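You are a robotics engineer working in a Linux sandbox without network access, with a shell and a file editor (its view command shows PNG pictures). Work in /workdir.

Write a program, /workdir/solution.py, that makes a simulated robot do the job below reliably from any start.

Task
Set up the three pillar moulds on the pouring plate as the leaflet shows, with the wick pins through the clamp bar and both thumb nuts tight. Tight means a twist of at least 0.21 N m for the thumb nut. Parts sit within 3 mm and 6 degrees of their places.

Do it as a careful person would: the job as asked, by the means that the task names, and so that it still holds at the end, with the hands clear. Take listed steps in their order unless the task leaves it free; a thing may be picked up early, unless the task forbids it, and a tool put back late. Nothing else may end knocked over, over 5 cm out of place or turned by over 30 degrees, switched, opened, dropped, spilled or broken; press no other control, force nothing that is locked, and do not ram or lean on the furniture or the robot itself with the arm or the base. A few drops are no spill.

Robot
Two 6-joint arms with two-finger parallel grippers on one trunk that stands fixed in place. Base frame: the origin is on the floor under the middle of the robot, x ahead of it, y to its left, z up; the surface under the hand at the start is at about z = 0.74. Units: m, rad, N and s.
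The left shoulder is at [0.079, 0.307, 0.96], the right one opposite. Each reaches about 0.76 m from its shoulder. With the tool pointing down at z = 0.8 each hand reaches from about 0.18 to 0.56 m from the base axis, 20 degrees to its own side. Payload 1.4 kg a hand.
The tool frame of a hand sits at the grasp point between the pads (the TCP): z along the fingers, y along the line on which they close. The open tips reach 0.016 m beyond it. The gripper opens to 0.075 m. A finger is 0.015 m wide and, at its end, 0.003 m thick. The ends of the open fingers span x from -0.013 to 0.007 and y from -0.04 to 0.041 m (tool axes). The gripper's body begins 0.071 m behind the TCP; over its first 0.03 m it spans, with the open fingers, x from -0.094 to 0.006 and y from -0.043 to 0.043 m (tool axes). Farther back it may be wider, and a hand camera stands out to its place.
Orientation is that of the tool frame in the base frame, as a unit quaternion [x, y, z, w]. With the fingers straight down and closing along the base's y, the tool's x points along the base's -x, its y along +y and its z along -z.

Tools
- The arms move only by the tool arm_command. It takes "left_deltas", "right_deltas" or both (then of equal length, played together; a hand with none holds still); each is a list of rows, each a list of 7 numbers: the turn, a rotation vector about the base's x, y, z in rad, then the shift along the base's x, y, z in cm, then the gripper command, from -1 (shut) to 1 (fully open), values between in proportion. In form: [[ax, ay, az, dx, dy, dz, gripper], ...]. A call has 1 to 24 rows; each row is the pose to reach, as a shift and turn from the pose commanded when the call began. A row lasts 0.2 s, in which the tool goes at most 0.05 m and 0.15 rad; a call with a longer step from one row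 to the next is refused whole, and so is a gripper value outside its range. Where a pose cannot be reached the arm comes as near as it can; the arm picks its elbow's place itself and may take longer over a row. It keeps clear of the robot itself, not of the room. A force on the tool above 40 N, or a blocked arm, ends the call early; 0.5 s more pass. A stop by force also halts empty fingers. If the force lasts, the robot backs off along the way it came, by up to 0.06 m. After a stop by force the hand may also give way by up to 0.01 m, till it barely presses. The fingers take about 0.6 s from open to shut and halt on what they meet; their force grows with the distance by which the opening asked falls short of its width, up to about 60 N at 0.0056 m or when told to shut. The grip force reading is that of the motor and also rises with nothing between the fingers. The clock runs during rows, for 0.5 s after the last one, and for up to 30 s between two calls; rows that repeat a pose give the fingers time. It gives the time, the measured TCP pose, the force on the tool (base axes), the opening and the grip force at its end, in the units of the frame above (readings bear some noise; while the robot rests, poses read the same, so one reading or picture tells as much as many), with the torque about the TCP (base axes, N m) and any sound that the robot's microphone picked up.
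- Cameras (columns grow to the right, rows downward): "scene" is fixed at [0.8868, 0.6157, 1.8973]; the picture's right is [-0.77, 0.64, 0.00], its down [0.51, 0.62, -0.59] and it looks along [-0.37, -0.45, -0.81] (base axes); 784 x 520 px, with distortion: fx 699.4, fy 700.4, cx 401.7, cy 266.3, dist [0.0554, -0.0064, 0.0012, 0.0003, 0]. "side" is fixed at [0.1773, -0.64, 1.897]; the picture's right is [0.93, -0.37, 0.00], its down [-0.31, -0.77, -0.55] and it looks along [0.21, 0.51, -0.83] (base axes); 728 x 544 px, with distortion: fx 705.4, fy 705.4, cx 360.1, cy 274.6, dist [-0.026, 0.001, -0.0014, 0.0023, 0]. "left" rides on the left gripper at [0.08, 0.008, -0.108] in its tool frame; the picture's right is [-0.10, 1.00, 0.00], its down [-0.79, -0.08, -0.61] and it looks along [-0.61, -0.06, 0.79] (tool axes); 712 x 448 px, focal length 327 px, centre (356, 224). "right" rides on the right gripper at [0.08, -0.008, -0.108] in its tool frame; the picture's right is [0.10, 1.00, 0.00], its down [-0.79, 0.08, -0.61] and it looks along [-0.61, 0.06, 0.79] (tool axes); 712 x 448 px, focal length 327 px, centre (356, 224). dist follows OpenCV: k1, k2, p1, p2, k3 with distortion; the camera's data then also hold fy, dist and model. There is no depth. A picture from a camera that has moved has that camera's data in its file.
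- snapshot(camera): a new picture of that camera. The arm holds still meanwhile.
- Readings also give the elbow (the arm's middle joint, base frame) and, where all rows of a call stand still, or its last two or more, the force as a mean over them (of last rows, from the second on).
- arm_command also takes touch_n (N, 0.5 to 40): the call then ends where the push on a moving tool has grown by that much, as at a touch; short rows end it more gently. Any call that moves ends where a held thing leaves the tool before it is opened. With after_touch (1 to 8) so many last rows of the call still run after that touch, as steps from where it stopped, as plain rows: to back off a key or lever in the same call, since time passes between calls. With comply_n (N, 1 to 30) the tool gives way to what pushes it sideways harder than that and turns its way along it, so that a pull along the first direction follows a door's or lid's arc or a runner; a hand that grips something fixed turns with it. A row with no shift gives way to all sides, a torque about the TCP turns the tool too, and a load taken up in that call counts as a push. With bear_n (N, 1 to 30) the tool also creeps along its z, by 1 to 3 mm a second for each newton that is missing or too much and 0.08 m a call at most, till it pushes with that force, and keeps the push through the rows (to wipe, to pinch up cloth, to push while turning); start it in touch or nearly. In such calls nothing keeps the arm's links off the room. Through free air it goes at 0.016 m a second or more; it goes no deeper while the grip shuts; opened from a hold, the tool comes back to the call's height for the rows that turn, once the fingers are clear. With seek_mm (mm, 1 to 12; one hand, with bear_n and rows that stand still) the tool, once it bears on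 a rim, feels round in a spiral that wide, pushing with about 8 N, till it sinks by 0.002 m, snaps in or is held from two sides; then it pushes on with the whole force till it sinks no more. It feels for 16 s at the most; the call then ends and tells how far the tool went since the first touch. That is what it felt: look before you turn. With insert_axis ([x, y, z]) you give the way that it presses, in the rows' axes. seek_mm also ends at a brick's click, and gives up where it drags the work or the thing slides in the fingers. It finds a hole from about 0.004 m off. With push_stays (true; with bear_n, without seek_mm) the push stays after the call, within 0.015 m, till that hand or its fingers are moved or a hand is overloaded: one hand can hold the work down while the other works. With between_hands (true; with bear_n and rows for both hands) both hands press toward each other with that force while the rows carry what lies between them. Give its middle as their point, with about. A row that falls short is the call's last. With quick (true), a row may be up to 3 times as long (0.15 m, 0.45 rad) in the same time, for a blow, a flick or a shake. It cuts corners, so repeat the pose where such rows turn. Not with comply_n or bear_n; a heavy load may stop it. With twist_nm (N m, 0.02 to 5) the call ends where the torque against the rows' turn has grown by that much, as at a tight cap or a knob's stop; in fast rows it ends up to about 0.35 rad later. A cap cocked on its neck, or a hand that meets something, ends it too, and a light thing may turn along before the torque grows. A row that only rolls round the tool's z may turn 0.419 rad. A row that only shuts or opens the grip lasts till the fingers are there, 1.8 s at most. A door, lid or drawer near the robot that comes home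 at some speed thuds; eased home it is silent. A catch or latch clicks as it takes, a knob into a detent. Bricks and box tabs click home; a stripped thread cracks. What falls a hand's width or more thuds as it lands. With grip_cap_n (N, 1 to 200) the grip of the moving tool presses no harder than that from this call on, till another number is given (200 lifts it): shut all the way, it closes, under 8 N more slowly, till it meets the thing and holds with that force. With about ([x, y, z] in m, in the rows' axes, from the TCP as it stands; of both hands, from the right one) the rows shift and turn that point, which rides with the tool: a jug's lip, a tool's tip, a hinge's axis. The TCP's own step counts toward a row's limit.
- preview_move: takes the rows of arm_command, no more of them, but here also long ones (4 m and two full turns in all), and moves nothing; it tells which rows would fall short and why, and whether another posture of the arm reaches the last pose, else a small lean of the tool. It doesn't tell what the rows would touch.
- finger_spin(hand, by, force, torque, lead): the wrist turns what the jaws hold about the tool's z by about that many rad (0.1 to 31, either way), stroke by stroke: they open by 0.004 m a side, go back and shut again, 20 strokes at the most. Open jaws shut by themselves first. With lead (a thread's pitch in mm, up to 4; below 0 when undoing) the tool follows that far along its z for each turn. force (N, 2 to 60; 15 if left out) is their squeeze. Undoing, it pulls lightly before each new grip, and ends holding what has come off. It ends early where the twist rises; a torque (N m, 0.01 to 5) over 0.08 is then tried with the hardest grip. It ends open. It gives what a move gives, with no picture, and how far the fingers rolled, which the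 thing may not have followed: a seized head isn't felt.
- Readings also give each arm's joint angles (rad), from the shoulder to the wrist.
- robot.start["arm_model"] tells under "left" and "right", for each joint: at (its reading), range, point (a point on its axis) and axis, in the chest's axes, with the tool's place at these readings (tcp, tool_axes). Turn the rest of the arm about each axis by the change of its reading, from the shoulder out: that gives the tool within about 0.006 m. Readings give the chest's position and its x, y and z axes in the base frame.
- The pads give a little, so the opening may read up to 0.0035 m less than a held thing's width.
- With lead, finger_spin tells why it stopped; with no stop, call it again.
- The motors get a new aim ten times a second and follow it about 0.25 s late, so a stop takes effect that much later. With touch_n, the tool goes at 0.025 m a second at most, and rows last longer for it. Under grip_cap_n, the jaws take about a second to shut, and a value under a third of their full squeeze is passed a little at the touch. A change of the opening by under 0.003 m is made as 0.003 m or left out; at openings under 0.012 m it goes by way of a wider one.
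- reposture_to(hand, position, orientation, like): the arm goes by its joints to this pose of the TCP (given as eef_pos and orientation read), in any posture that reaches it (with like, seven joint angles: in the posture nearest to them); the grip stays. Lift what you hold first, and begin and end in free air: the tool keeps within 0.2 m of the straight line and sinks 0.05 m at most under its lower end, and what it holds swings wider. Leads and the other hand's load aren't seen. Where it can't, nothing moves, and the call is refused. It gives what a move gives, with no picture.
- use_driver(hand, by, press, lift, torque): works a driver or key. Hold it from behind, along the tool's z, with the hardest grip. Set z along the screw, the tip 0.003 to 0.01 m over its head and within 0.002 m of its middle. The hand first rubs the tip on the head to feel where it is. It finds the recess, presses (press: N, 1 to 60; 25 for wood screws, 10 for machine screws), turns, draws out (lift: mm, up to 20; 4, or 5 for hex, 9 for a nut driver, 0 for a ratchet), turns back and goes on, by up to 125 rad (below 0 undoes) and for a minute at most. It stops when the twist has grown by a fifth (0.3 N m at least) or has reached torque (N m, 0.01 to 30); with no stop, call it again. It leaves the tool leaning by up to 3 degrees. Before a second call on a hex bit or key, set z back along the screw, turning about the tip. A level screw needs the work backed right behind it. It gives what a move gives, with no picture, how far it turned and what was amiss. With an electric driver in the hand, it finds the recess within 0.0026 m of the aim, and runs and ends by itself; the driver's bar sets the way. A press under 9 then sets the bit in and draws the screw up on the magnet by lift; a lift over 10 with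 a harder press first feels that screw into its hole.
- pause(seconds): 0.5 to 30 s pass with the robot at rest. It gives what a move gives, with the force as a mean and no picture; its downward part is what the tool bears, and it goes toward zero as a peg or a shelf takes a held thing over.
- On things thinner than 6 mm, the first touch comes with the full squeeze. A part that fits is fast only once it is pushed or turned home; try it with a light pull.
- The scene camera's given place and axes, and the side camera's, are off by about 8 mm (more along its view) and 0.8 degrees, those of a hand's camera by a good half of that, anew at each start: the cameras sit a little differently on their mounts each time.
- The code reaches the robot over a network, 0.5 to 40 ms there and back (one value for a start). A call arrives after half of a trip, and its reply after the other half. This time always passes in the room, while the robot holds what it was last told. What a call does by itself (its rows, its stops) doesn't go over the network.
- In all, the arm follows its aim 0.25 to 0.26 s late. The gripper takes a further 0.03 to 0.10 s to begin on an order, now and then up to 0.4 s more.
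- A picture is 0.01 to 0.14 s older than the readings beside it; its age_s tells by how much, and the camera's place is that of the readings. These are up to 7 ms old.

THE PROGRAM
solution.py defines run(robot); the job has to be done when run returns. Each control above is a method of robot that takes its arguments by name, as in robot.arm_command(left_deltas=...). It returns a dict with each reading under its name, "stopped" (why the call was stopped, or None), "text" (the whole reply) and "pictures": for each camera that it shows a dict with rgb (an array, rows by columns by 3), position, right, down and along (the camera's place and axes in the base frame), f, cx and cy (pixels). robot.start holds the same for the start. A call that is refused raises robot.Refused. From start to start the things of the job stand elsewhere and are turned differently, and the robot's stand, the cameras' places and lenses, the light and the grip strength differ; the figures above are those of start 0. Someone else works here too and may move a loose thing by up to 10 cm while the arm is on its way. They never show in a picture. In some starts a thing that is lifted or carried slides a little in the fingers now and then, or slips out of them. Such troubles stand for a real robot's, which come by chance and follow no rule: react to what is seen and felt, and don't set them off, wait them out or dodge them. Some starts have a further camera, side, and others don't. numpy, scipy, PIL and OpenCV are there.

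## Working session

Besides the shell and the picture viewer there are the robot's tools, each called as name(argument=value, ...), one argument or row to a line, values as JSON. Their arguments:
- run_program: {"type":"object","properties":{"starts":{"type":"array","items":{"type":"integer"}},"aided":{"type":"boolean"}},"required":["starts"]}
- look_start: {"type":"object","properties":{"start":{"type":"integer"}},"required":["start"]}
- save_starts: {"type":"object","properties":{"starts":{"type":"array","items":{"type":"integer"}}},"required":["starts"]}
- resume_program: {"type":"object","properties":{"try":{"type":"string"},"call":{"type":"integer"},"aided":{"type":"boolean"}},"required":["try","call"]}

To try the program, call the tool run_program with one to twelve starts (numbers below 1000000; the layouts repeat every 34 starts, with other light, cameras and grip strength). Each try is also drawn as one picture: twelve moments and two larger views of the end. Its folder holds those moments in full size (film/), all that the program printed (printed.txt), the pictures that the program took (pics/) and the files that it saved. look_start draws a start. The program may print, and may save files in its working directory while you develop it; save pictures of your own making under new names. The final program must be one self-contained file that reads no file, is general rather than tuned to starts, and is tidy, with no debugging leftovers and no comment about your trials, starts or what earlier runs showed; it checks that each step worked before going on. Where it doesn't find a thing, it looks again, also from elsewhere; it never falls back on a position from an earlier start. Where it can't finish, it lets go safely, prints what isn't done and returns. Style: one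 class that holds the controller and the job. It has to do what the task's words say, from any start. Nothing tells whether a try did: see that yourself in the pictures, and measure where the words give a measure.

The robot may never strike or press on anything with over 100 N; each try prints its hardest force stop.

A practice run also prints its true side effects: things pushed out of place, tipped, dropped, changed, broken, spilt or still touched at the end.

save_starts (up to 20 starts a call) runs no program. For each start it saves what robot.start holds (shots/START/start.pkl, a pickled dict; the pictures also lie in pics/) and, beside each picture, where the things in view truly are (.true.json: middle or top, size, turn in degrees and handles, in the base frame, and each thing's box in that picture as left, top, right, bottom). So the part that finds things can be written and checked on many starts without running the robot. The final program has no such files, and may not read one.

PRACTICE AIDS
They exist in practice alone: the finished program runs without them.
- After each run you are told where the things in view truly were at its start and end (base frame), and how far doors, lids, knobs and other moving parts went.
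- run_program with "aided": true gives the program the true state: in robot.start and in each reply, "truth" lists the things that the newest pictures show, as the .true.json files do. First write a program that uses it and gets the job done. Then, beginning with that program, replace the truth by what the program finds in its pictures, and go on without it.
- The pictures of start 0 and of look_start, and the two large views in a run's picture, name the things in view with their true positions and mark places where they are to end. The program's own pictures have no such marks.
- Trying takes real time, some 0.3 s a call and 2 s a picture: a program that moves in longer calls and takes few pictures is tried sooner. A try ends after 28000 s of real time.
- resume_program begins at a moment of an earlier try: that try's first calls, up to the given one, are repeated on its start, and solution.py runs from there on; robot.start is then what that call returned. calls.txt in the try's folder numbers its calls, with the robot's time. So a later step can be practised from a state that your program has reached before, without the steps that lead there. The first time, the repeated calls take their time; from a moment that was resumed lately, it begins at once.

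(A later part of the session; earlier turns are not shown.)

```bash
cd /workdir; awk '/STEP 16 /{exit} {print}' runs/053_start69/log.txt | grep -v -E "settle|finds" | cut -c1-190
```

```text
  ANCHOR 369
  look 371 left t=616.8 [ 0.4  0.4 -0.7] [-0.1 -0.1  0.1] ppl1.03 cba0.96 cco0.93 htu1.00 rtu1.02 0.2 
  fallen [('thumb nut', 0.57, [-148.0, -176.0, 8.0], 3), ('thumb nut', 0.56, [-150.0, -173.0, 8.0], 28), ('thumb nut', 0.56, [-149.0, -174.0, 10.0], 28), ('thumb nut', 0.55, [-150.0, -173.0,
  look 373 left t=626.7 [ 0.2  0.5 -0.2] [-0.1 -0.   0.1] ppl1.09 cba1.00 cco0.96 htu1.06 rtu1.06 tnu0.99 0.3 
  look 375 left t=631.0 [ 0.  -0.1 -0.1] [ 0.  -0.  -0.1] ppl1.09 cba1.02 stu1.01 htu1.03 rtu1.02 tnu1.02 0.3 
  confirmed thumb nut 178
   cmp thumb nut [377.9 332.3 756.8] [-11.1  -0.7  -1.2] 44.8 147.0 tilt 180 rel [-153.1 -132.7    7. ]
STEP 14 thumb nut on the left stud
 grasp thumb nut 2.6 left 50
  look 378 left t=639.2 [ 0.5  0.6 -0.4] [ 0.1 -0.   0.1] tnu0.92 0.2 
  look 380 left t=641.0 [-0.   0.2 -0.8] [0. 0. 0.] tnu0.90 0.1 
  jaws 29.3 40.1
  look 395 left t=664.4 [-0.5  1.1 -0.3] [-0.1  0.   0. ] cba1.02 tnu0.90 cco0.93 htu1.03 rtu0.97 0.2  slid [-0.3  0.   0.5] [ 0.   0.3 -0. ]
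  look 397 left t=665.6 [-0.1  0.7  0.5] [-0.1  0.  -0. ] cba1.04 tnu0.92 cco0.89 htu0.98 rtu1.00 0.2  slid [-0.2  0.   0.3] [ 0.   0.1 -0. ]
  look 404 left t=671.8 [-0. -0. -0.] [ 0. -0. -0.] cba0.64 tnu0.93 cco0.45 htu0.71 rtu0.65 0.2  slid [-0.1  0.   0.1] [ 0.   0.2 -0. ]
    off [-0.1 -0.2 -0.1] [0.1 0.6 0. ] [[-2.2, 0.2, 9.3]]
    off [-0.1 -0.2 -0.1] [0.1 0.6 0. ] [[-2.2, 0.2, 9.3]]
  look 408 left t=676.1 [-0.2 -0.   0.2] [-0.1 -0.   0.1] cba1.04 tnu0.96 cco0.96 htu1.01 rtu1.04 0.3 
   cmp thumb nut [512.  310.7 895.2] [-11.   -0.3  -0.8] 0.4 -45.0 tilt 0 rel [-130.     0.9  145. ]
    off [ 0.6 -0.1  2.3] [-0.1  0.4 -0. ] []
CHECKPOINT stage 15 call 408 t=676.1 cpu=12 clock=15:17:01
STEP 15 thumb nut on the right stud
 grasp thumb nut 6.8 left -140
  look 410 left t=682.6 [ 0.2 -0.3 -0. ] [ 0.1 -0.  -0. ] ppl1.10 cba1.07 cco1.02 htu1.02 rtu1.04 tnu0.97 0.3 
  look 412 left t=684.4 [0.2 1.  0. ] [ 0.  -0.   0.1] ppl1.08 htu0.97 rtu1.02 tnu0.95 0.2 
  jaws 28.5 39.8
  FORGET thumb nut [379.  99. 801.] 0.9490944589114013
   ! 419 698.8 stopped in row 11 (left hand): the held thing left the tool; the commanded pose is now the measured one {} [377.  98. 807.] 0.0
 TROUBLE 419 698.8 RuntimeError('the thumb nut slipped out of the fingers')
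  ANCHOR 420
  look 423 left t=706.5 [ 0.4  0.5 -0.4] [-0.2  0.   0.1] ppl1.10 cba1.05 stu1.00 tnu0.95 cco0.99 cco0.94 htu1.04 0.3 
  fallen [('thumb nut', 0.66, [106.0, -188.0, 14.0], 10), ('thumb nut', 0.66, [106.0, -188.0, 14.0], 8), ('thumb nut', 0.66, [106.0, -188.0, 14.0], 9), ('thumb nut', 0.65, [106.0, -188.0, 14
  look 425 left t=717.2 [-1.4 -0.8  0. ] [-0.1 -0.1 -0.1] ppl1.06 cba1.08 stu1.03 cco0.98 tnu1.02 0.3 
  look 428 left t=724.1 [-0.1 -0.2  0.3] [-0.1 -0.1 -0.1] ppl1.14 cba0.90 stu1.01 cco0.83 rtu1.07 tnu1.01 0.3 
  confirmed thumb nut 175
   cmp thumb nut [362.3  77.3 761.5] [-12.7  -1.7   3.5] -65.6 -175.0 tilt 180 rel [ 101.2 -148.6    7. ]
STEP 15 thumb nut on the right stud
 grasp thumb nut 6.6 right -130
  ANCHOR 430
  look 433 right t=741.2 [-0.2 -4.2 -1.9] [-0.4  0.3 -0.1] ppl1.11 cba1.04 stu1.13 cco0.78 htu0.65 tnu0.96 0.4 
  look 435 right t=743.1 [-0.4 -0.1  0.4] [-0.1  0.  -0.2] ppl1.15 cba1.15 stu1.10 cco0.56 rtu1.11 tnu0.82 0.3 
  jaws 28.5 40.3
  look 443 right t=756.5 [-3.8  1.1 -1.3] [-0.1 -0.3  0.2] ppl1.14 cba1.18 stu1.02 cco0.81 tnu0.90 0.3  slid [ 0.4 -0.   0.7] [-0.   1.   0.1]
  look 449 right t=763.9 [-1.6 -0.1 -0.1] [-0.  -0.2  0.3] ppl1.12 cba1.07 stu1.12 cco0.97 htu1.02 rtu1.06 tnu0.94 0.3 
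   cmp thumb nut [459.4  -1.6 765.7] [-13.6  -2.6  -0.3] -118.7 60.0 tilt 90 rel [179.7 -51.   15. ]
 grasp thumb nut 2.9 right 50
  look 452 right t=773.9 [ 0.8 -3.4 -2.6] [ 0.4  0.3 -0.1] ppl1.02 stu1.13 tnu0.98 0.3 
  look 454 right t=775.8 [-0.9  0.6  0.4] [0.2 0.  0.1] ppl0.94 stu0.99 tnu0.97 0.3 
  jaws 28.5 39.8
  look 460 right t=790.0 [-0.6  0.7 -0.5] [-0.1  0.2 -0. ] ppl1.15 cba1.04 stu1.03 cco0.93 htu0.97 rtu1.08 tnu1.06 0.3  slid [0.  0.  0.3] [ 0.   2.  -0.1]
  look 462 right t=791.1 [-0.5  0.  -0.5] [-0.1  0.1  0. ] ppl1.13 cba1.10 stu1.03 cco0.88 htu0.99 rtu1.04 tnu1.03 0.3  slid [-0.   0.   0.1] [ 0.   0.1 -0. ]
  look 467 right t=795.9 [0.  0.  0.1] [ 0.1 -0.1 -0. ] ppl0.85 cba0.51 stu0.72 cco0.54 htu0.76 rtu0.66 tnu1.06 0.3  slid [ 0.   0.  -0.4] [-0.  -0.1  0. ]
    off [ 1.3  1.8 -1.5] [ 0.5 -0.3 -0.1] [[0.6, 1.6, 4.6]]
    off [ 1.3  1.8 -1.5] [ 0.5 -0.3 -0.1] [[0.6, 1.6, 4.6]]
  look 471 right t=800.2 [-0.8 -0.  -0.1] [-0.1  0.1  0.2] ppl1.14 cba1.03 stu1.07 cco0.94 htu1.02 rtu1.07 tnu1.02 0.3 
   cmp thumb nut [512.   48.8 895. ] [-12.   -2.2  -1. ] 44.9 -103.0 tilt 0 rel [130.    1.2 145. ]
    off [0.5 0.5 1.9] [-0.3  0.2 -0. ] []
CHECKPOINT stage 16 call 471 t=800.2 cpu=31 clock=15:19:47
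```

```bash
cd /workdir; ls; ls src dev | head -100; wc -l src/*.py
```

```text
dev
pics
runs
shots
solution.py
src
start0
v
dev:
armcls.txt
base.py
crop.py
dump
e2.py
e3.py
e4.py
e5.py
e6.py
e7.py
e8.py
ed.py
ed1.py
ed30.py
ed31.py
ed32.py
eef.json
fa.py
fake.py
fake_out.txt
fallen.pkl
fb.py
fc.py
fd.py
feas.py
fing.pkl
fing.py
free.py
fs.py
g1.py
g10.py
g11.py
g12.py
g13.py
g2.py
g3.py
g4.py
g5.py
g6.py
g7.py
g8.py
g8b.py
g9.py
held.py
hook.py
ins.py
j1.py
j2.py
j3.py
kin.py
lk.py
ln.py
mk.sh
mont.py
mv.py
o1.py
o1.txt
o2.txt
p1.py
pl.py
pr.py
pull.py
q1.py
q2.py
q3.py
resume.txt
sc.py
sd.py
se.py
sheet.py
src_v1
src_v2
src_v3
src_v4
src_v5
src_v6
src_v7
t1.py
t10.py
t11.py
t12.py
t2.py
t3.py
t4.py
t5.py
t6.py
t7.py
t8.py
t8b.py
t8c.py
t9.py
tab.py
tri.py
two.py
vis0.py
ws.py
ws2.py
x1.py
x10.py
  333 src/a_head.py
  157 src/b_belief.py
  450 src/c_vision.py
  189 src/d_motion.py
   83 src/e_plan.py
  403 src/f_job.py
  214 src/z_dev.py
 1829 total
```

```bash
cd /workdir; cat src/a_head.py src/b_belief.py
```

```text
"""Sets up the pillar mould rack: seals, wick pins, tubes, clamp bar, collars and thumb nuts.

Lengths are in mm, angles in rad, poses are 4 x 4 matrices. The hand cameras measure each part by
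fitting its edges. One Kalman filter holds the parts' poses together with the errors of the arms
and of the camera mounts, so every picture also calibrates the arm that took it.
"""
from functools import cache, partial
from itertools import product
from types import SimpleNamespace as Record

import cv2
import numpy as np
from scipy.ndimage import gaussian_filter1d
from scipy.sparse.csgraph import dijkstra
from scipy.spatial import ConvexHull, KDTree
from scipy.spatial.transform import Rotation

HANDS = ('left', 'right')
JOINTS = [0, 1, 3, 4, 5, 6]             # the six real joints among the seven readings
FRICTION = np.array([4, 8, 6, 4, 6, 4]) / 1000      # by how much each joint trails its command
STIFFNESS = np.array([80, 80, 80, 10, 10, 10])      # of the joints, in N m per rad
DEG = np.pi / 180
BOARD = 751.                            # the height of the work board
BOARD_MIDDLE, BOARD_HALF = np.array([[0, -60], [380, 160]])      # its extent, in the frame of the plate as it is found
OPEN = 75.
POCKETS = {'hexagon': (6, 26, -78), 'round': (0, 28, 0), 'square': (4, 24, 78)}   # sides, half width, place
STUDS = (-130, 130)
STUD_TOP = 142.5
CLAMPED = 130.                          # the height of a tight nut over the board
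# height: of the seat, catches: the heights above it where the part meets a guide, over: from where it comes down,
# aside: from where the seat is first seen, feel: by how many degrees it is rocked to find its guides,
# force: that pushes it home, rock: whether it is rocked meanwhile, short and lean: by how many mm and degrees it may stay off
SEATS = {name: Record(**dict(zip(('height', 'catches', 'over', 'aside', 'feel', 'force', 'rock', 'short', 'lean'), numbers)))
         for name, numbers in dict(seal=(12, [5], 22, 0, 0, 4, 1, 1.6, 2.5), pin=(24, [8], 35, 0, 0, 5, 0, 2, 6),
                                   tube=(24, [8], 118, -45, 0, 10, 1, 2, 3), bar=(109, [33.5, 23], 48, -45, 1.2, 7, 0, 2, 2),
                                   collar=(121, [21.5], 38, 0, 0, 0, 0, 3, 4), nut=(135, [7.5], 25, 0, 0, 6, 0, 5.8, 4)).items()}
NEEDED = {'plate': 1, 'wick pin': 3, 'clamp bar': 1, 'collar': 2, 'thumb nut': 2,
          **{f'{form} {part}': 1 for form in POCKETS for part in ('seal', 'tube')}}
FINGER_OUTLINE = np.array([[-36.9, .3, -28.5], [-14, -.7, -.1], [-5.7, -.7, 8.7], [-2.1, -.2, 14.6], [5.7, .1, 14.6],
                           [7.8, 1.7, 13.1], [8.8, 4.7, -8.9], [9.6, 6.7, -19.7], [9.2, 20.8, -52]])
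GOOD, SURE = .72, .9                    # how clearly a part's edges show, against the camera's usual
FAINT = .1                              # by how much the dark plate's edges show less
GLARE = .025                            # the share by which a pin's mirroring foot may mislead about its distance
HUES = {'round seal': 178, 'hexagon seal': 27, 'square seal': 340, 'clamp bar': 18, 'thumb nut': 43}
TRUNK = np.array([[1, 0, 0, 163], [0, 1, 0, 420], [0, -1, 0, 420], [0, 0, 1, 852.]])
LEAFLET = np.array([[0, -1, 0, -145], [0, 0, 1, 290.]])      # the space behind the plate, in the plate's frame
LANE = np.array([[0, -110, 0.]])        # a point of the board in front of the plate, in the plate's frame
STEP, FINE = 7.5 * DEG, 4 * DEG         # by how much a loose and a snug nut are turned in a row
SNUG, TIGHT = .15, .33                  # torques in N m, the second with a margin for the joints' friction
TILTS = np.arange(0, 61, 10) * DEG      # of the fingers against a part's axis
ANY_TILT = np.arange(-140, 141, 10) * DEG
BACK = 70.                              # how far the hand stands back from a part to look at it
PAD = np.array([2.3, 0, 11])             # the point of the tool frame that is put on a part's axis


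def require(condition, trouble):
    if not condition:
        raise RuntimeError(trouble)


def seen(thing):
    return thing.score is not None and thing.score > GOOD


def pose(place=(0, 0, 0), turn=None, yaw=0.):
    T = twist([*place, 0, 0, yaw])
    if turn is not None:
        T[:3, :3] = turn
    return T


def twist(x):
    """The pose, or poses, for rows of a shift and a rotation vector."""
    x = np.array(x, float)
    T = np.tile(np.eye(4), x.shape[:-1] + (1, 1))
    T[..., :3, :3] = Rotation.from_rotvec(x[..., 3:]).as_matrix()
    T[..., :3, 3] = x[..., :3]
    return T


def inv(T):
    return np.linalg.inv(T)


def put(T, points):
    return points @ np.swapaxes(T[..., :3, :3], -1, -2) + T[..., None, :3, 3]


def shifted(T, by):
    return pose(by) @ T


def gap(A, B):
    """The shift and the rotation vector that lead from pose A to pose B, in the outer frame's axes."""
    turn = Rotation.from_matrix(B[..., :3, :3] @ np.swapaxes(A[..., :3, :3], -1, -2))
    return np.concatenate([B[..., :3, 3] - A[..., :3, 3], turn.as_rotvec()], -1)


def moved(T, by):
    """The inverse of gap: T shifted and turned about its own origin."""
    return pose(T[:3, 3] + by[:3], Rotation.from_rotvec(by[3:]).as_matrix() @ T[:3, :3])


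def skew(v):
    return np.array([[0, -v[2], v[1]], [v[2], 0, -v[0]], [-v[1], v[0], 0]])


def adjoint(T):
    R = T[:3, :3]
    return np.block([[R, skew(T[:3, 3]) @ R], [np.zeros((3, 3)), R]])


def spread(across, up, tilt, turn):
    """A pose covariance from standard deviations in mm and degrees."""
    return np.diag(np.square([across, across, up, tilt * DEG, tilt * DEG, turn * DEG]))


def pointing(tilt, yaw):
    """The tool's orientation with the fingers tilted from straight down toward the heading yaw."""
    return Rotation.from_euler('ZY', [yaw, np.pi - tilt]).as_matrix()


def grip(shape, tilt):
    """The tool's pose in the frame of a part that it holds, with the fingers closing along the part's y."""
    T = pose(turn=pointing(tilt, 0)) @ pose(-PAD)
    return shifted(T, [0, 0, shape.tips - put(T, gripper(0).cloud[:8])[:, 2].min()])


def resample(curve, steps, shares):
    """The points of a curve at shares of its length, which is the sum of the steps between its points."""
    length = np.r_[0, np.cumsum(steps + 1e-6)]
    return np.transpose([np.interp(shares * length[-1], length, column) for column in curve.T])


def flip(shape):
    return twist([*2 * shape.middle, np.pi, 0, 0])


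def alike(shape):
    """The moves that leave a part as it is."""
    count = shape.sides or 24
    turns = twist(np.outer(np.arange(count) * 2 * np.pi / count, np.eye(6)[5]))
    return np.vstack([turns, turns @ flip(shape)]) if shape.flips else turns


def lying(shape, yaw, lean, roll):
    """The pose of a part that leans toward the heading yaw, with its middle over the origin and its lowest point level with it."""
    T = pose(turn=Rotation.from_euler('ZYZ', [yaw, lean, roll]).as_matrix()) @ pose(-shape.middle)
    return shifted(T, [0, 0, -put(T, shape.cloud)[:, 2].min()])


def toppled(shape, W):
    """The pose in which a part comes to rest, upright or on its side, that is let go on the board at the pose W."""
    lean = np.arccos(min(W[2, 2], 1))
    fall = shape.leans[0] * (lean > 1) - lean
    W = moved(W, np.r_[0, 0, 0, np.cross([0, 0, 1], W[:3, 2]) * fall / max(np.sin(lean), 1e-3)])
    return shifted(W, [0, 0, BOARD - put(W, shape.cloud)[:, 2].min()])


def heading(T):
    return np.arctan2(T[1, 0], T[0, 0])


def upright(T):
    """The pose of a part that stands on the board under T."""
    return pose([*T[:2, 3], BOARD], yaw=heading(T))


def flats(sides):
    angle = (np.arange(sides or 24) + (sides == 6) / 2) * 2 * np.pi / (sides or 24)
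    return np.c_[np.cos(angle), np.sin(angle)]


def corners(sides, half, x):
    N, h = flats(sides), np.resize(half, sides)
    return np.array([np.linalg.solve(N[[i - 1, i]], h[[i - 1, i]]) for i in range(sides)]) + [x, 0]


def line(a, b, step):
    """Samples of an edge: rows of a point, the edge's direction and the length that the sample stands for."""
    a, b = np.array(a, float), np.array(b, float)
    length = np.linalg.norm(b - a)
    n = max(2, int(length / step))
    return np.c_[a + (np.arange(n)[:, None] + .5) / n * (b - a), np.tile([*(b - a) / length, length / n], (n, 1))]


def ring(sides, half, z, x=0, step=2.):
    if sides:
        C = np.c_[corners(sides, half, x), np.full(sides, z)]
        return np.vstack([line(C[i - 1], C[i], step) for i in range(sides)])
    n = max(12, int(2 * np.pi * half / step))
    c, s = np.cos(np.arange(n) * 2 * np.pi / n), np.sin(np.arange(n) * 2 * np.pi / n)
    return np.c_[x + half * c, half * s, np.full(n, z), -s, c, 0 * c, np.full(n, 2 * np.pi * half / n)]


def prism(sides, half, z0, z1, x=0):
    """The faces of an upright prism: rows of the outward normal and the offset."""
    N = flats(sides)
    return np.vstack([np.c_[N, np.zeros(len(N)), np.resize(half, len(N)) + N[:, 0] * x], [0, 0, 1, z1], [0, 0, -1, -z0]])


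def model(rings, walls, solids, soft=False, flips=False, holds=((0, 0, 0, 0),), leans=(0, 16, 32), stages=(), **facts):
    """A part's look and bulk. Its origin is the middle of its underside.

    rings: level edges (sides, half width, z, x), walls: (sides, half width, z0, z1, x),
    solids: a wall's numbers and the half width and floor of a hole in it, or None,
    flips: whether both its ends are alike, holds: where the fingers may take it (x, y, z, turn),
    leans: by how many degrees it may lean after a fall, first as it lies on its side,
    stages: at which leans it may be put down, where one move does not stand it up.
    """
    edges = [ring(*r, step=2. if np.max(r[1]) < 100 else 5.) for r in rings]
    edges += [line([*c, z0], [*c, z1], 2.) for sides, half, z0, z1, x in walls if sides for c in corners(sides, half, x)]
    bodies = [(prism(*s[:5]), s[5] and prism(s[0], s[5][0], s[5][1], s[3] + 1, s[4])) for s in solids]
    cloud = np.vstack([ring(sides, half, z, x, 9.)[::6 if np.max(half) < 5 else 1, :3] for sides, half, z0, z1, x, _ in solids
                       for z in np.linspace(z0, z1, 2 + int((z1 - z0) / (5 if np.max(half) < 5 else 20)))])
    middle = (cloud.min(0) + cloud.max(0)) / 2
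    return Record(edges=np.vstack(edges), rods=[w[1:] for w in walls if not w[0]], bodies=bodies, cloud=cloud,
                  feet=np.array([[x, 0, 0.] for x in np.array([-1, 1]) * (cloud[:, 0].max() if facts['sides'] else 0)]),
                  holds=[pose(hold[:3], yaw=hold[3]) for hold in holds], soft=soft, flips=flips, leans=np.array(leans) * DEG,
                  stages=np.array(stages) * DEG, middle=middle, radius=np.linalg.norm(cloud - middle, axis=1).max(), **facts)


def kit():
    """The models of the parts.

    sides: symmetry (0 is round), width: across the grip, tips: the fingertips' height in the grip,
    tone: points that show the part's colour.
    """
    parts = {}
    rings, walls = [(4, (149.6, 44.6), .5, 0), (4, (149.6, 44.6), 11.6, 0)], []
    solids = [(4, (149.8, 44.8), 0, 12, 0, None)]
    for form, (n, a, x) in POCKETS.items():
        rim, boss = a + .45 + 3.15 * (np.cos(np.pi / n) if n else 1), a - 5.9
        rings += [(n, rim, 12, x), (n, rim, 16.9, x), (n, a + .45, 15.5, x), (n, a + .45, 12, x)]
        solids += [(n, rim, 12, 15.5, x, (a + .45, 0)), (n, rim, 15.5, 17, x, (a + 1.8, 0))]
        parts[form + ' seal'] = model(
            [(n, half, z, 0) for half, z in ((a, .8), (a, 11.7), (boss, 12), (boss, 18.4), (boss - 1.5, 20), (13.65, 20),
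                                             (12.45, 18.8), (12.45, 12))],
            [(n, a, .8, 11.7, 0), (n, boss, 12, 18.4, 0)],
            [(n, a, .8, 11.7, 0, None), (n, boss, 11.7, 18.4, 0, (12.45, 12)), (n, boss - 1.5, 18.4, 20, 0, (13.65, 12))],
            sides=n, width=2 * boss, tips=12.9, soft=True, tone=ring(n, a - 3, 12)[:, :3])
        parts[form + ' tube'] = model(
            [(n, a - 3, 0, 0), (n, a - 3, 85, 0), (n, a - 5.5, 84.8, 0)], [(n, a - 3, 0, 85, 0)],
            [(n, a - 3, 0, 85, 0, (a - 5.5, -1))], sides=n, width=2 * a - 6, tips=54, flips=True, leans=(90, 76, 58, 40, 20, 0),
            stages=[90], tone=ring(n, a - 3, 60)[:, :3])
    for x in STUDS:
        rings += [(0, 3.9, 12, x), (0, 2.9, STUD_TOP, x)]
        walls += [(0, 3.95, 12, 140, x)]
        solids += [(0, 4, 12, 140.5, x, None), (0, 2.9, 140.5, STUD_TOP, x, None)]
    parts['plate'] = model(rings, walls, solids, sides=1, width=60, tips=3, holds=[(0, 59, 0, np.pi / 2)],
                           tone=line([-145, 38, 12], [145, 38, 12], 9)[:, :3])
    parts['wick pin'] = model([(0, 11.8, .2, 0), (0, 12, 4.4, 0)], [(0, 1.5, 4.4, 107, 0)],
                              [(0, 12, 0, 4.4, 0, None), (0, 1.5, 4.4, 108, 0, None)],
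                              sides=0, width=3, tips=42, holds=[(0, 0, z, 0) for z in (0, -14, 14, 30, 48)],
                              leans=(96, 110, 84, 66, 44, 20, 0), stages=[96], tone=ring(0, 7, 4.4)[:, :3])
    parts['clamp bar'] = model(
        [(4, (150, 11), 0, 0), (4, (150, 11), 12, 0)] + [(0, 4.55, 12, x) for x in STUDS]
        + [(0, 2.8, 12, x) for _, _, x in POCKETS.values()], [(4, (150, 11), 0, 12, 0)], [(4, (150, 11), 0, 12, 0, None)],
        sides=2, width=22, tips=2, holds=[(x, 0, 0, 0) for x in (0, -30, 30)], tone=line([-145, 7, 12], [145, 7, 12], 9)[:, :3])
    parts['collar'] = model([(0, 11, .2, 0), (0, 11, 9, 0), (0, 4.4, 8.1, 0)], [(0, 11, 0, 9, 0)],
                            [(0, 11, 0, 8.1, 0, (4.4, -1)), (0, 11, 8.1, 9, 0, (5.5, -1))],
                            sides=0, width=22, tips=1.5, leans=(90, 0, 16, 32), stages=(35, 90), tone=ring(0, 8, 9)[:, :3])
    parts['thumb nut'] = model([(0, half, z, 0) for half, z in ((14.7, 4), (14.7, 14), (13.7, 15.1), (4.3, 15), (9.3, 0), (9.3, 4), (4, 0))],
                               [(0, 14.7, 4, 14, 0)],
                               [(0, 9.3, 0, 4, 0, None), (0, 14.7, 4, 14, 0, None), (0, 13.7, 14, 15, 0, None)],
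                               sides=0, width=29, tips=3, leans=(90, 180, 0, 16, 32), stages=(30, 102), tone=ring(0, 10, 10)[:, :3])
    return parts


def squeezed(shape, ratio):
    """The model of a soft part that the fingers have narrowed along its y."""
    def narrow(faces):
        faces = faces / [1, ratio, 1, 1]
        return faces / np.linalg.norm(faces[:, :3], axis=1)[:, None]

    edges = shape.edges * [1, ratio, 1, 1, ratio, 1, 1]
    edges[:, 3:6] /= np.linalg.norm(edges[:, 3:6], axis=1)[:, None]
    bodies = [(narrow(body), None if hole is None else narrow(hole)) for body, hole in shape.bodies]
    return Record(**{**vars(shape), 'edges': edges, 'rods': [], 'bodies': bodies})


@cache
def gripper(opening):
    """The hand in its tool frame as convex bodies: the fingers, the body, the wrist and the camera."""
    def slab(*rows):
        return [(x, y, z) for z, x0, x1, y0, y1 in rows for x in (x0, x1) for y in (y0, y1)]

    knee = (-19, -32, 10, 0, 8)
    finger = [slab((14.6, -2.2, 5.8, 0, 2.5), (11, -5, 8, 0, 3.3), knee),
              slab(knee, (-42, -60, 10, 0, 18), (-54, -95, 10, 0, 24), (-71, -95, 10, 0, 25))]
    pieces = [(np.array(p) + [0, opening / 2, 0]) * [1, side, 1] for side in (-1, 1) for p in finger]
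    pieces += [slab((-62, -94, 7, -43, 43), (-110, -94, 7, -43, 43)), slab((-110, -80, -8, -36, 36), (-205, -80, -8, -36, 36)),
               slab((-105, 0, 70, -12, 12), (-128, 0, 70, -12, 12)),
               slab((-97, 90, 91, -22, 22), (-118, 66, 109, -22, 22), (-139, 84, 85, -22, 22))]
    faces = [np.unique(ConvexHull(p).equations.round(6), axis=0) * [1, 1, 1, -1] for p in pieces]
    edges = np.vstack([line(*(FINGER_OUTLINE[i:i + 2] + [0, opening / 2, 0]) * [1, side, 1], 2.)
                       for side in (-1, 1) for i in range(len(FINGER_OUTLINE) - 1)])
    return Record(faces=faces, bodies=[(f + [0, 0, 0, 1.2], None) for f in faces[:5]], cloud=np.vstack(pieces), edges=edges,
                  rods=[], middle=np.array([-40., 0, -45]), radius=120.)


def apart(bodies, clouds):
    """The least distance from any of the convex bodies, for each cloud of points."""
    faces = np.vstack(bodies).astype(np.float32)
    starts = np.cumsum([0] + [len(body) for body in bodies[:-1]])
    return np.array([np.maximum.reduceat(faces[:, :3] @ cloud.T.astype(np.float32) - faces[:, 3:], starts).min(initial=99) for cloud in clouds])


def carried(T, faces):
    """The faces of a body that has been moved to the pose T."""
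    normals = faces[:, :3] @ T[:3, :3].T
    return np.c_[normals, faces[:, 3] + normals @ T[:3, 3]]


def crossing(faces, grow, points, eye):
    """The stretch of each line of sight, from its point (0) to the eye (1), that lies inside a convex body."""
    a = points @ faces[:, :3].T - faces[:, 3] - grow
    d = faces[:, :3] @ eye - faces[:, 3] - grow - a
    t = -a / np.where(np.abs(d) < 1e-9, 1e-9, d)
    return np.where(d <= -1e-9, t, 0).max(1), np.where(d > -1e-9, t, 1).min(1)


def hidden(shape, points, eye):
    result = np.zeros(len(points), bool)
    for body, hole in shape.bodies:
        enter, leave = crossing(body, -.3, points, eye)
        hit = leave > enter
        if hole is not None and hit.any():
            first, last = crossing(hole, .3, points[hit], eye)
            hit[hit] = (first > enter[hit] + 1e-6) | (last < leave[hit] - 1e-6)
        result |= hit
    return result


class MouldRack:
    """The controller and the job."""

    def __init__(self, robot):
        self.robot, self.reply = robot, robot.start
        self.kit = kit()
        self.P = np.zeros((0, 0))
        self.nodes, self.things = [], []
        self.arms = {hand: self.make_arm(hand) for hand in HANDS}
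        self.plate = self.site = None
        self.lost, self.strayed, self.done, self.shaken = [], set(), set(), False
        self.dice, self.mishaps = np.random.default_rng(0), 0

    # ---- The filter: a tree of uncertain poses ----

    def add_node(self, T, parent, covariance, **facts):
        n = len(self.P)
        self.P = np.pad(self.P, (0, 6))
        self.P[n:, n:] = covariance
        self.nodes.append(Record(T=T, parent=parent, block=slice(n, n + 6), **facts))
        return self.nodes[-1]

    def add_thing(self, name, T, covariance):
        self.things.append(self.add_node(T, None, covariance, name=name, shape=self.kit[name], score=None,
                                         placed=None, astray=False, snug=False, tries=0))
        return self.things[-1]

    def forget(self, thing):
        """Marks a thing that has left its place to be searched for."""
        W = self.where(thing)
        if thing is self.plate:
            self.reset(thing, upright(W), None, self.resting(10, 5))
            thing.astray = True
        else:
            self.things = [t for t in self.things if t is not thing]
            self.lost.append(W[:3, 3])
        self.strayed.add(thing.name)

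    @staticmethod
    def resting(across, turn, T=np.eye(4)):
        """The covariance of a thing that rests at the pose T and may have been pushed about."""
        A = np.kron(np.eye(2), T[:3, :3].T)
        return A @ spread(across, .15, .1, turn) @ A.T

    def reset(self, node, T, parent, covariance):
        """Forgets what was known of a node and gives it a pose relative to a parent."""
        node.T, node.parent = T, parent
        self.P[node.block] = self.P[:, node.block] = 0
        self.P[node.block, node.block] = covariance

    def locate(self, node):
        """A node's pose in the base frame, and how it changes in its own axes with the filter's state."""
        J = np.zeros((6, len(self.P)))
        if node is None:
            return np.eye(4), J
        T, J = self.locate(node.parent)
        if hasattr(node, 'hand'):
            arm = self.arms[node.hand]
            F, rates = self.forward(arm, arm.q + arm.offset.T)
            link = inv(arm.foot) @ F
            T, J = T @ link, adjoint(inv(link)) @ J
            J[:, arm.offset.block] = np.kron(np.eye(2), F[:3, :3].T) @ rates
        J = adjoint(inv(node.T)) @ J
        J[:, node.block] += np.eye(6)
        return T @ node.T, J

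    def where(self, node):
        return self.locate(node)[0]

    def correct(self, G, H, pull):
        """A Kalman update by a measurement of G x with information H and information vector pull."""
        K = self.P @ G.T @ inv(np.eye(6) + H @ G @ self.P @ G.T)
        x = K @ pull
        self.P -= K @ H @ G @ self.P
        self.P = (self.P + self.P.T) / 2
        for node in self.nodes:
            node.T = node.T + x[node.block] if node.T.ndim == 1 else node.T @ twist(x[node.block])

    # ---- The arms ----

    def make_arm(self, hand):
        spec, chest = self.reply['arm_model'][hand], 1000 * np.array(self.reply['chest position'])
        points = 1000 * np.array(spec['point'])[JOINTS] + chest
        axes = np.array(spec['axis'])[JOINTS]
        axes /= np.linalg.norm(axes, axis=1)[:, None]
        screws = np.zeros((6, 4, 4))
        for K, axis, point in zip(screws, axes, points):
            K[:3, :3], K[:3, 3] = skew(axis), np.cross(point, axis)
        tool = pose(1000 * np.array(spec['tcp']) + chest, Rotation.from_matrix(np.transpose(spec['tool_axes'])).as_matrix())
        arm = Record(hand=hand, points=points, axes=axes, screws=screws, zero=np.array(spec['at'])[JOINTS], zero_tool=tool,
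                     limits=np.array(spec['range'])[JOINTS].T, foot=pose(points[0]), grip=OPEN, load=None, held=0.,
                     mounted=False, adrift=False, clarity=.6, sag=np.zeros(6), friction=FRICTION.copy())
        arm.limits[0, 2] = .4       # the elbow never comes straight
        self.read(arm)
        arm.aim = arm.seen_at = arm.reading
        picture = self.reply['pictures'][hand]
        camera = pose(1000 * np.array(picture['position']), Rotation.from_matrix(
            np.c_[picture['right'], picture['down'], picture['along']]).as_matrix())
        arm.offset = self.add_node(np.zeros(6), None, np.diag(np.square([.7, .8, .8, 1.8, 1.8, 1.8])) * DEG ** 2)
        arm.base = self.add_node(arm.foot, None, spread(6, 4, .5, .5))
        arm.tool = self.add_node(np.eye(4), arm.base, spread(.5, .5, .12, .12), hand=hand)
        arm.camera = self.add_node(inv(arm.reading) @ camera, arm.tool, spread(4, 6, .6, .4))
        return arm

    def other(self, arm):
        return self.arms[HANDS[arm.hand == 'left']]

    def read(self, arm):
        r, hand = self.reply, arm.hand
        arm.reading = pose(1000 * np.array(r[hand + '_eef_pos']), Rotation.from_quat(r[hand + '_orientation']).as_matrix())
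        arm.q = self.backward(arm, arm.reading, np.array(r[hand + '_joint angles'])[JOINTS], arm.limits + [[-1], [1]], 2)[0]
        arm.opening = 1000 * r[hand + '_width']

    @staticmethod
    def forward(arm, q):
        """The tool's pose for joint angles q, and its rates of shift and turn for each joint."""
        T, points, axes = np.tile(np.eye(4), q.shape[:-1] + (1, 1)), [], []
        for i, K in enumerate(arm.screws):
            points.append(T[..., :3, :3] @ arm.points[i] + T[..., :3, 3])
            axes.append(T[..., :3, :3] @ arm.axes[i])
            angle = (q[..., i] - arm.zero[i])[..., None, None]
            T = T @ (np.eye(4) + np.sin(angle) * K + (1 - np.cos(angle)) * (K @ K))
        T = T @ arm.zero_tool
        points, axes = np.stack(points, -2), np.stack(axes, -2)
        return T, np.swapaxes(np.concatenate([np.cross(axes, T[..., None, :3, 3] - points), axes], -1), -1, -2)

    def backward(self, arm, T, q, limits, rounds):
        """Joint angles for poses T, from the guess q on, and by how much they miss."""
        weight = np.array([1, 1, 1, 200, 200, 200.])
        for _ in range(rounds):
            F, rates = self.forward(arm, q)
            J = rates * weight[:, None]
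            step = np.linalg.solve(np.swapaxes(J, -1, -2) @ J + 10 * np.eye(6),
                                   np.swapaxes(J, -1, -2) @ (gap(F, T) * weight)[..., None])[..., 0]
            q = np.clip(q + step / np.maximum(1, np.abs(step).max(-1, keepdims=True) / .5), *limits)
        return q, np.linalg.norm(gap(self.forward(arm, q)[0], T) * weight, axis=-1)

    def true_pose(self, arm, q):
        """Where the tool truly is at joint readings q."""
        return arm.base.T @ inv(arm.foot) @ self.forward(arm, q + arm.offset.T)[0] @ arm.tool.T

    def joints_for(self, arm, T, guess=None):
        """The joint readings at which the tool truly is at T, and the joints' leeway there, which is 0 out of reach.

        The limits hold both for the readings and for the joints' true angles.
        """
        rounds = 6
        if guess is None:
            out = T[..., :2, 3] - arm.points[0, :2]
            guess = [0, .4, 1.5, .8, 1.57, 0] + np.arctan2(out[..., 1:], out[..., :1]) * np.eye(6)[0] * arm.axes[0, 2]
            rounds = 14
        q, miss = self.backward(arm, arm.foot @ inv(arm.base.T) @ T @ inv(arm.tool.T), guess + arm.offset.T, arm.limits + arm.offset.T, rounds)
        true, short = self.backward(arm, T, q, arm.limits, 5)
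        both = np.stack([q - arm.offset.T, true])
        return both[0], np.minimum(both - arm.limits[0], arm.limits[1] - both).min(0) * (np.maximum(miss, short) < 1)[..., None]
```

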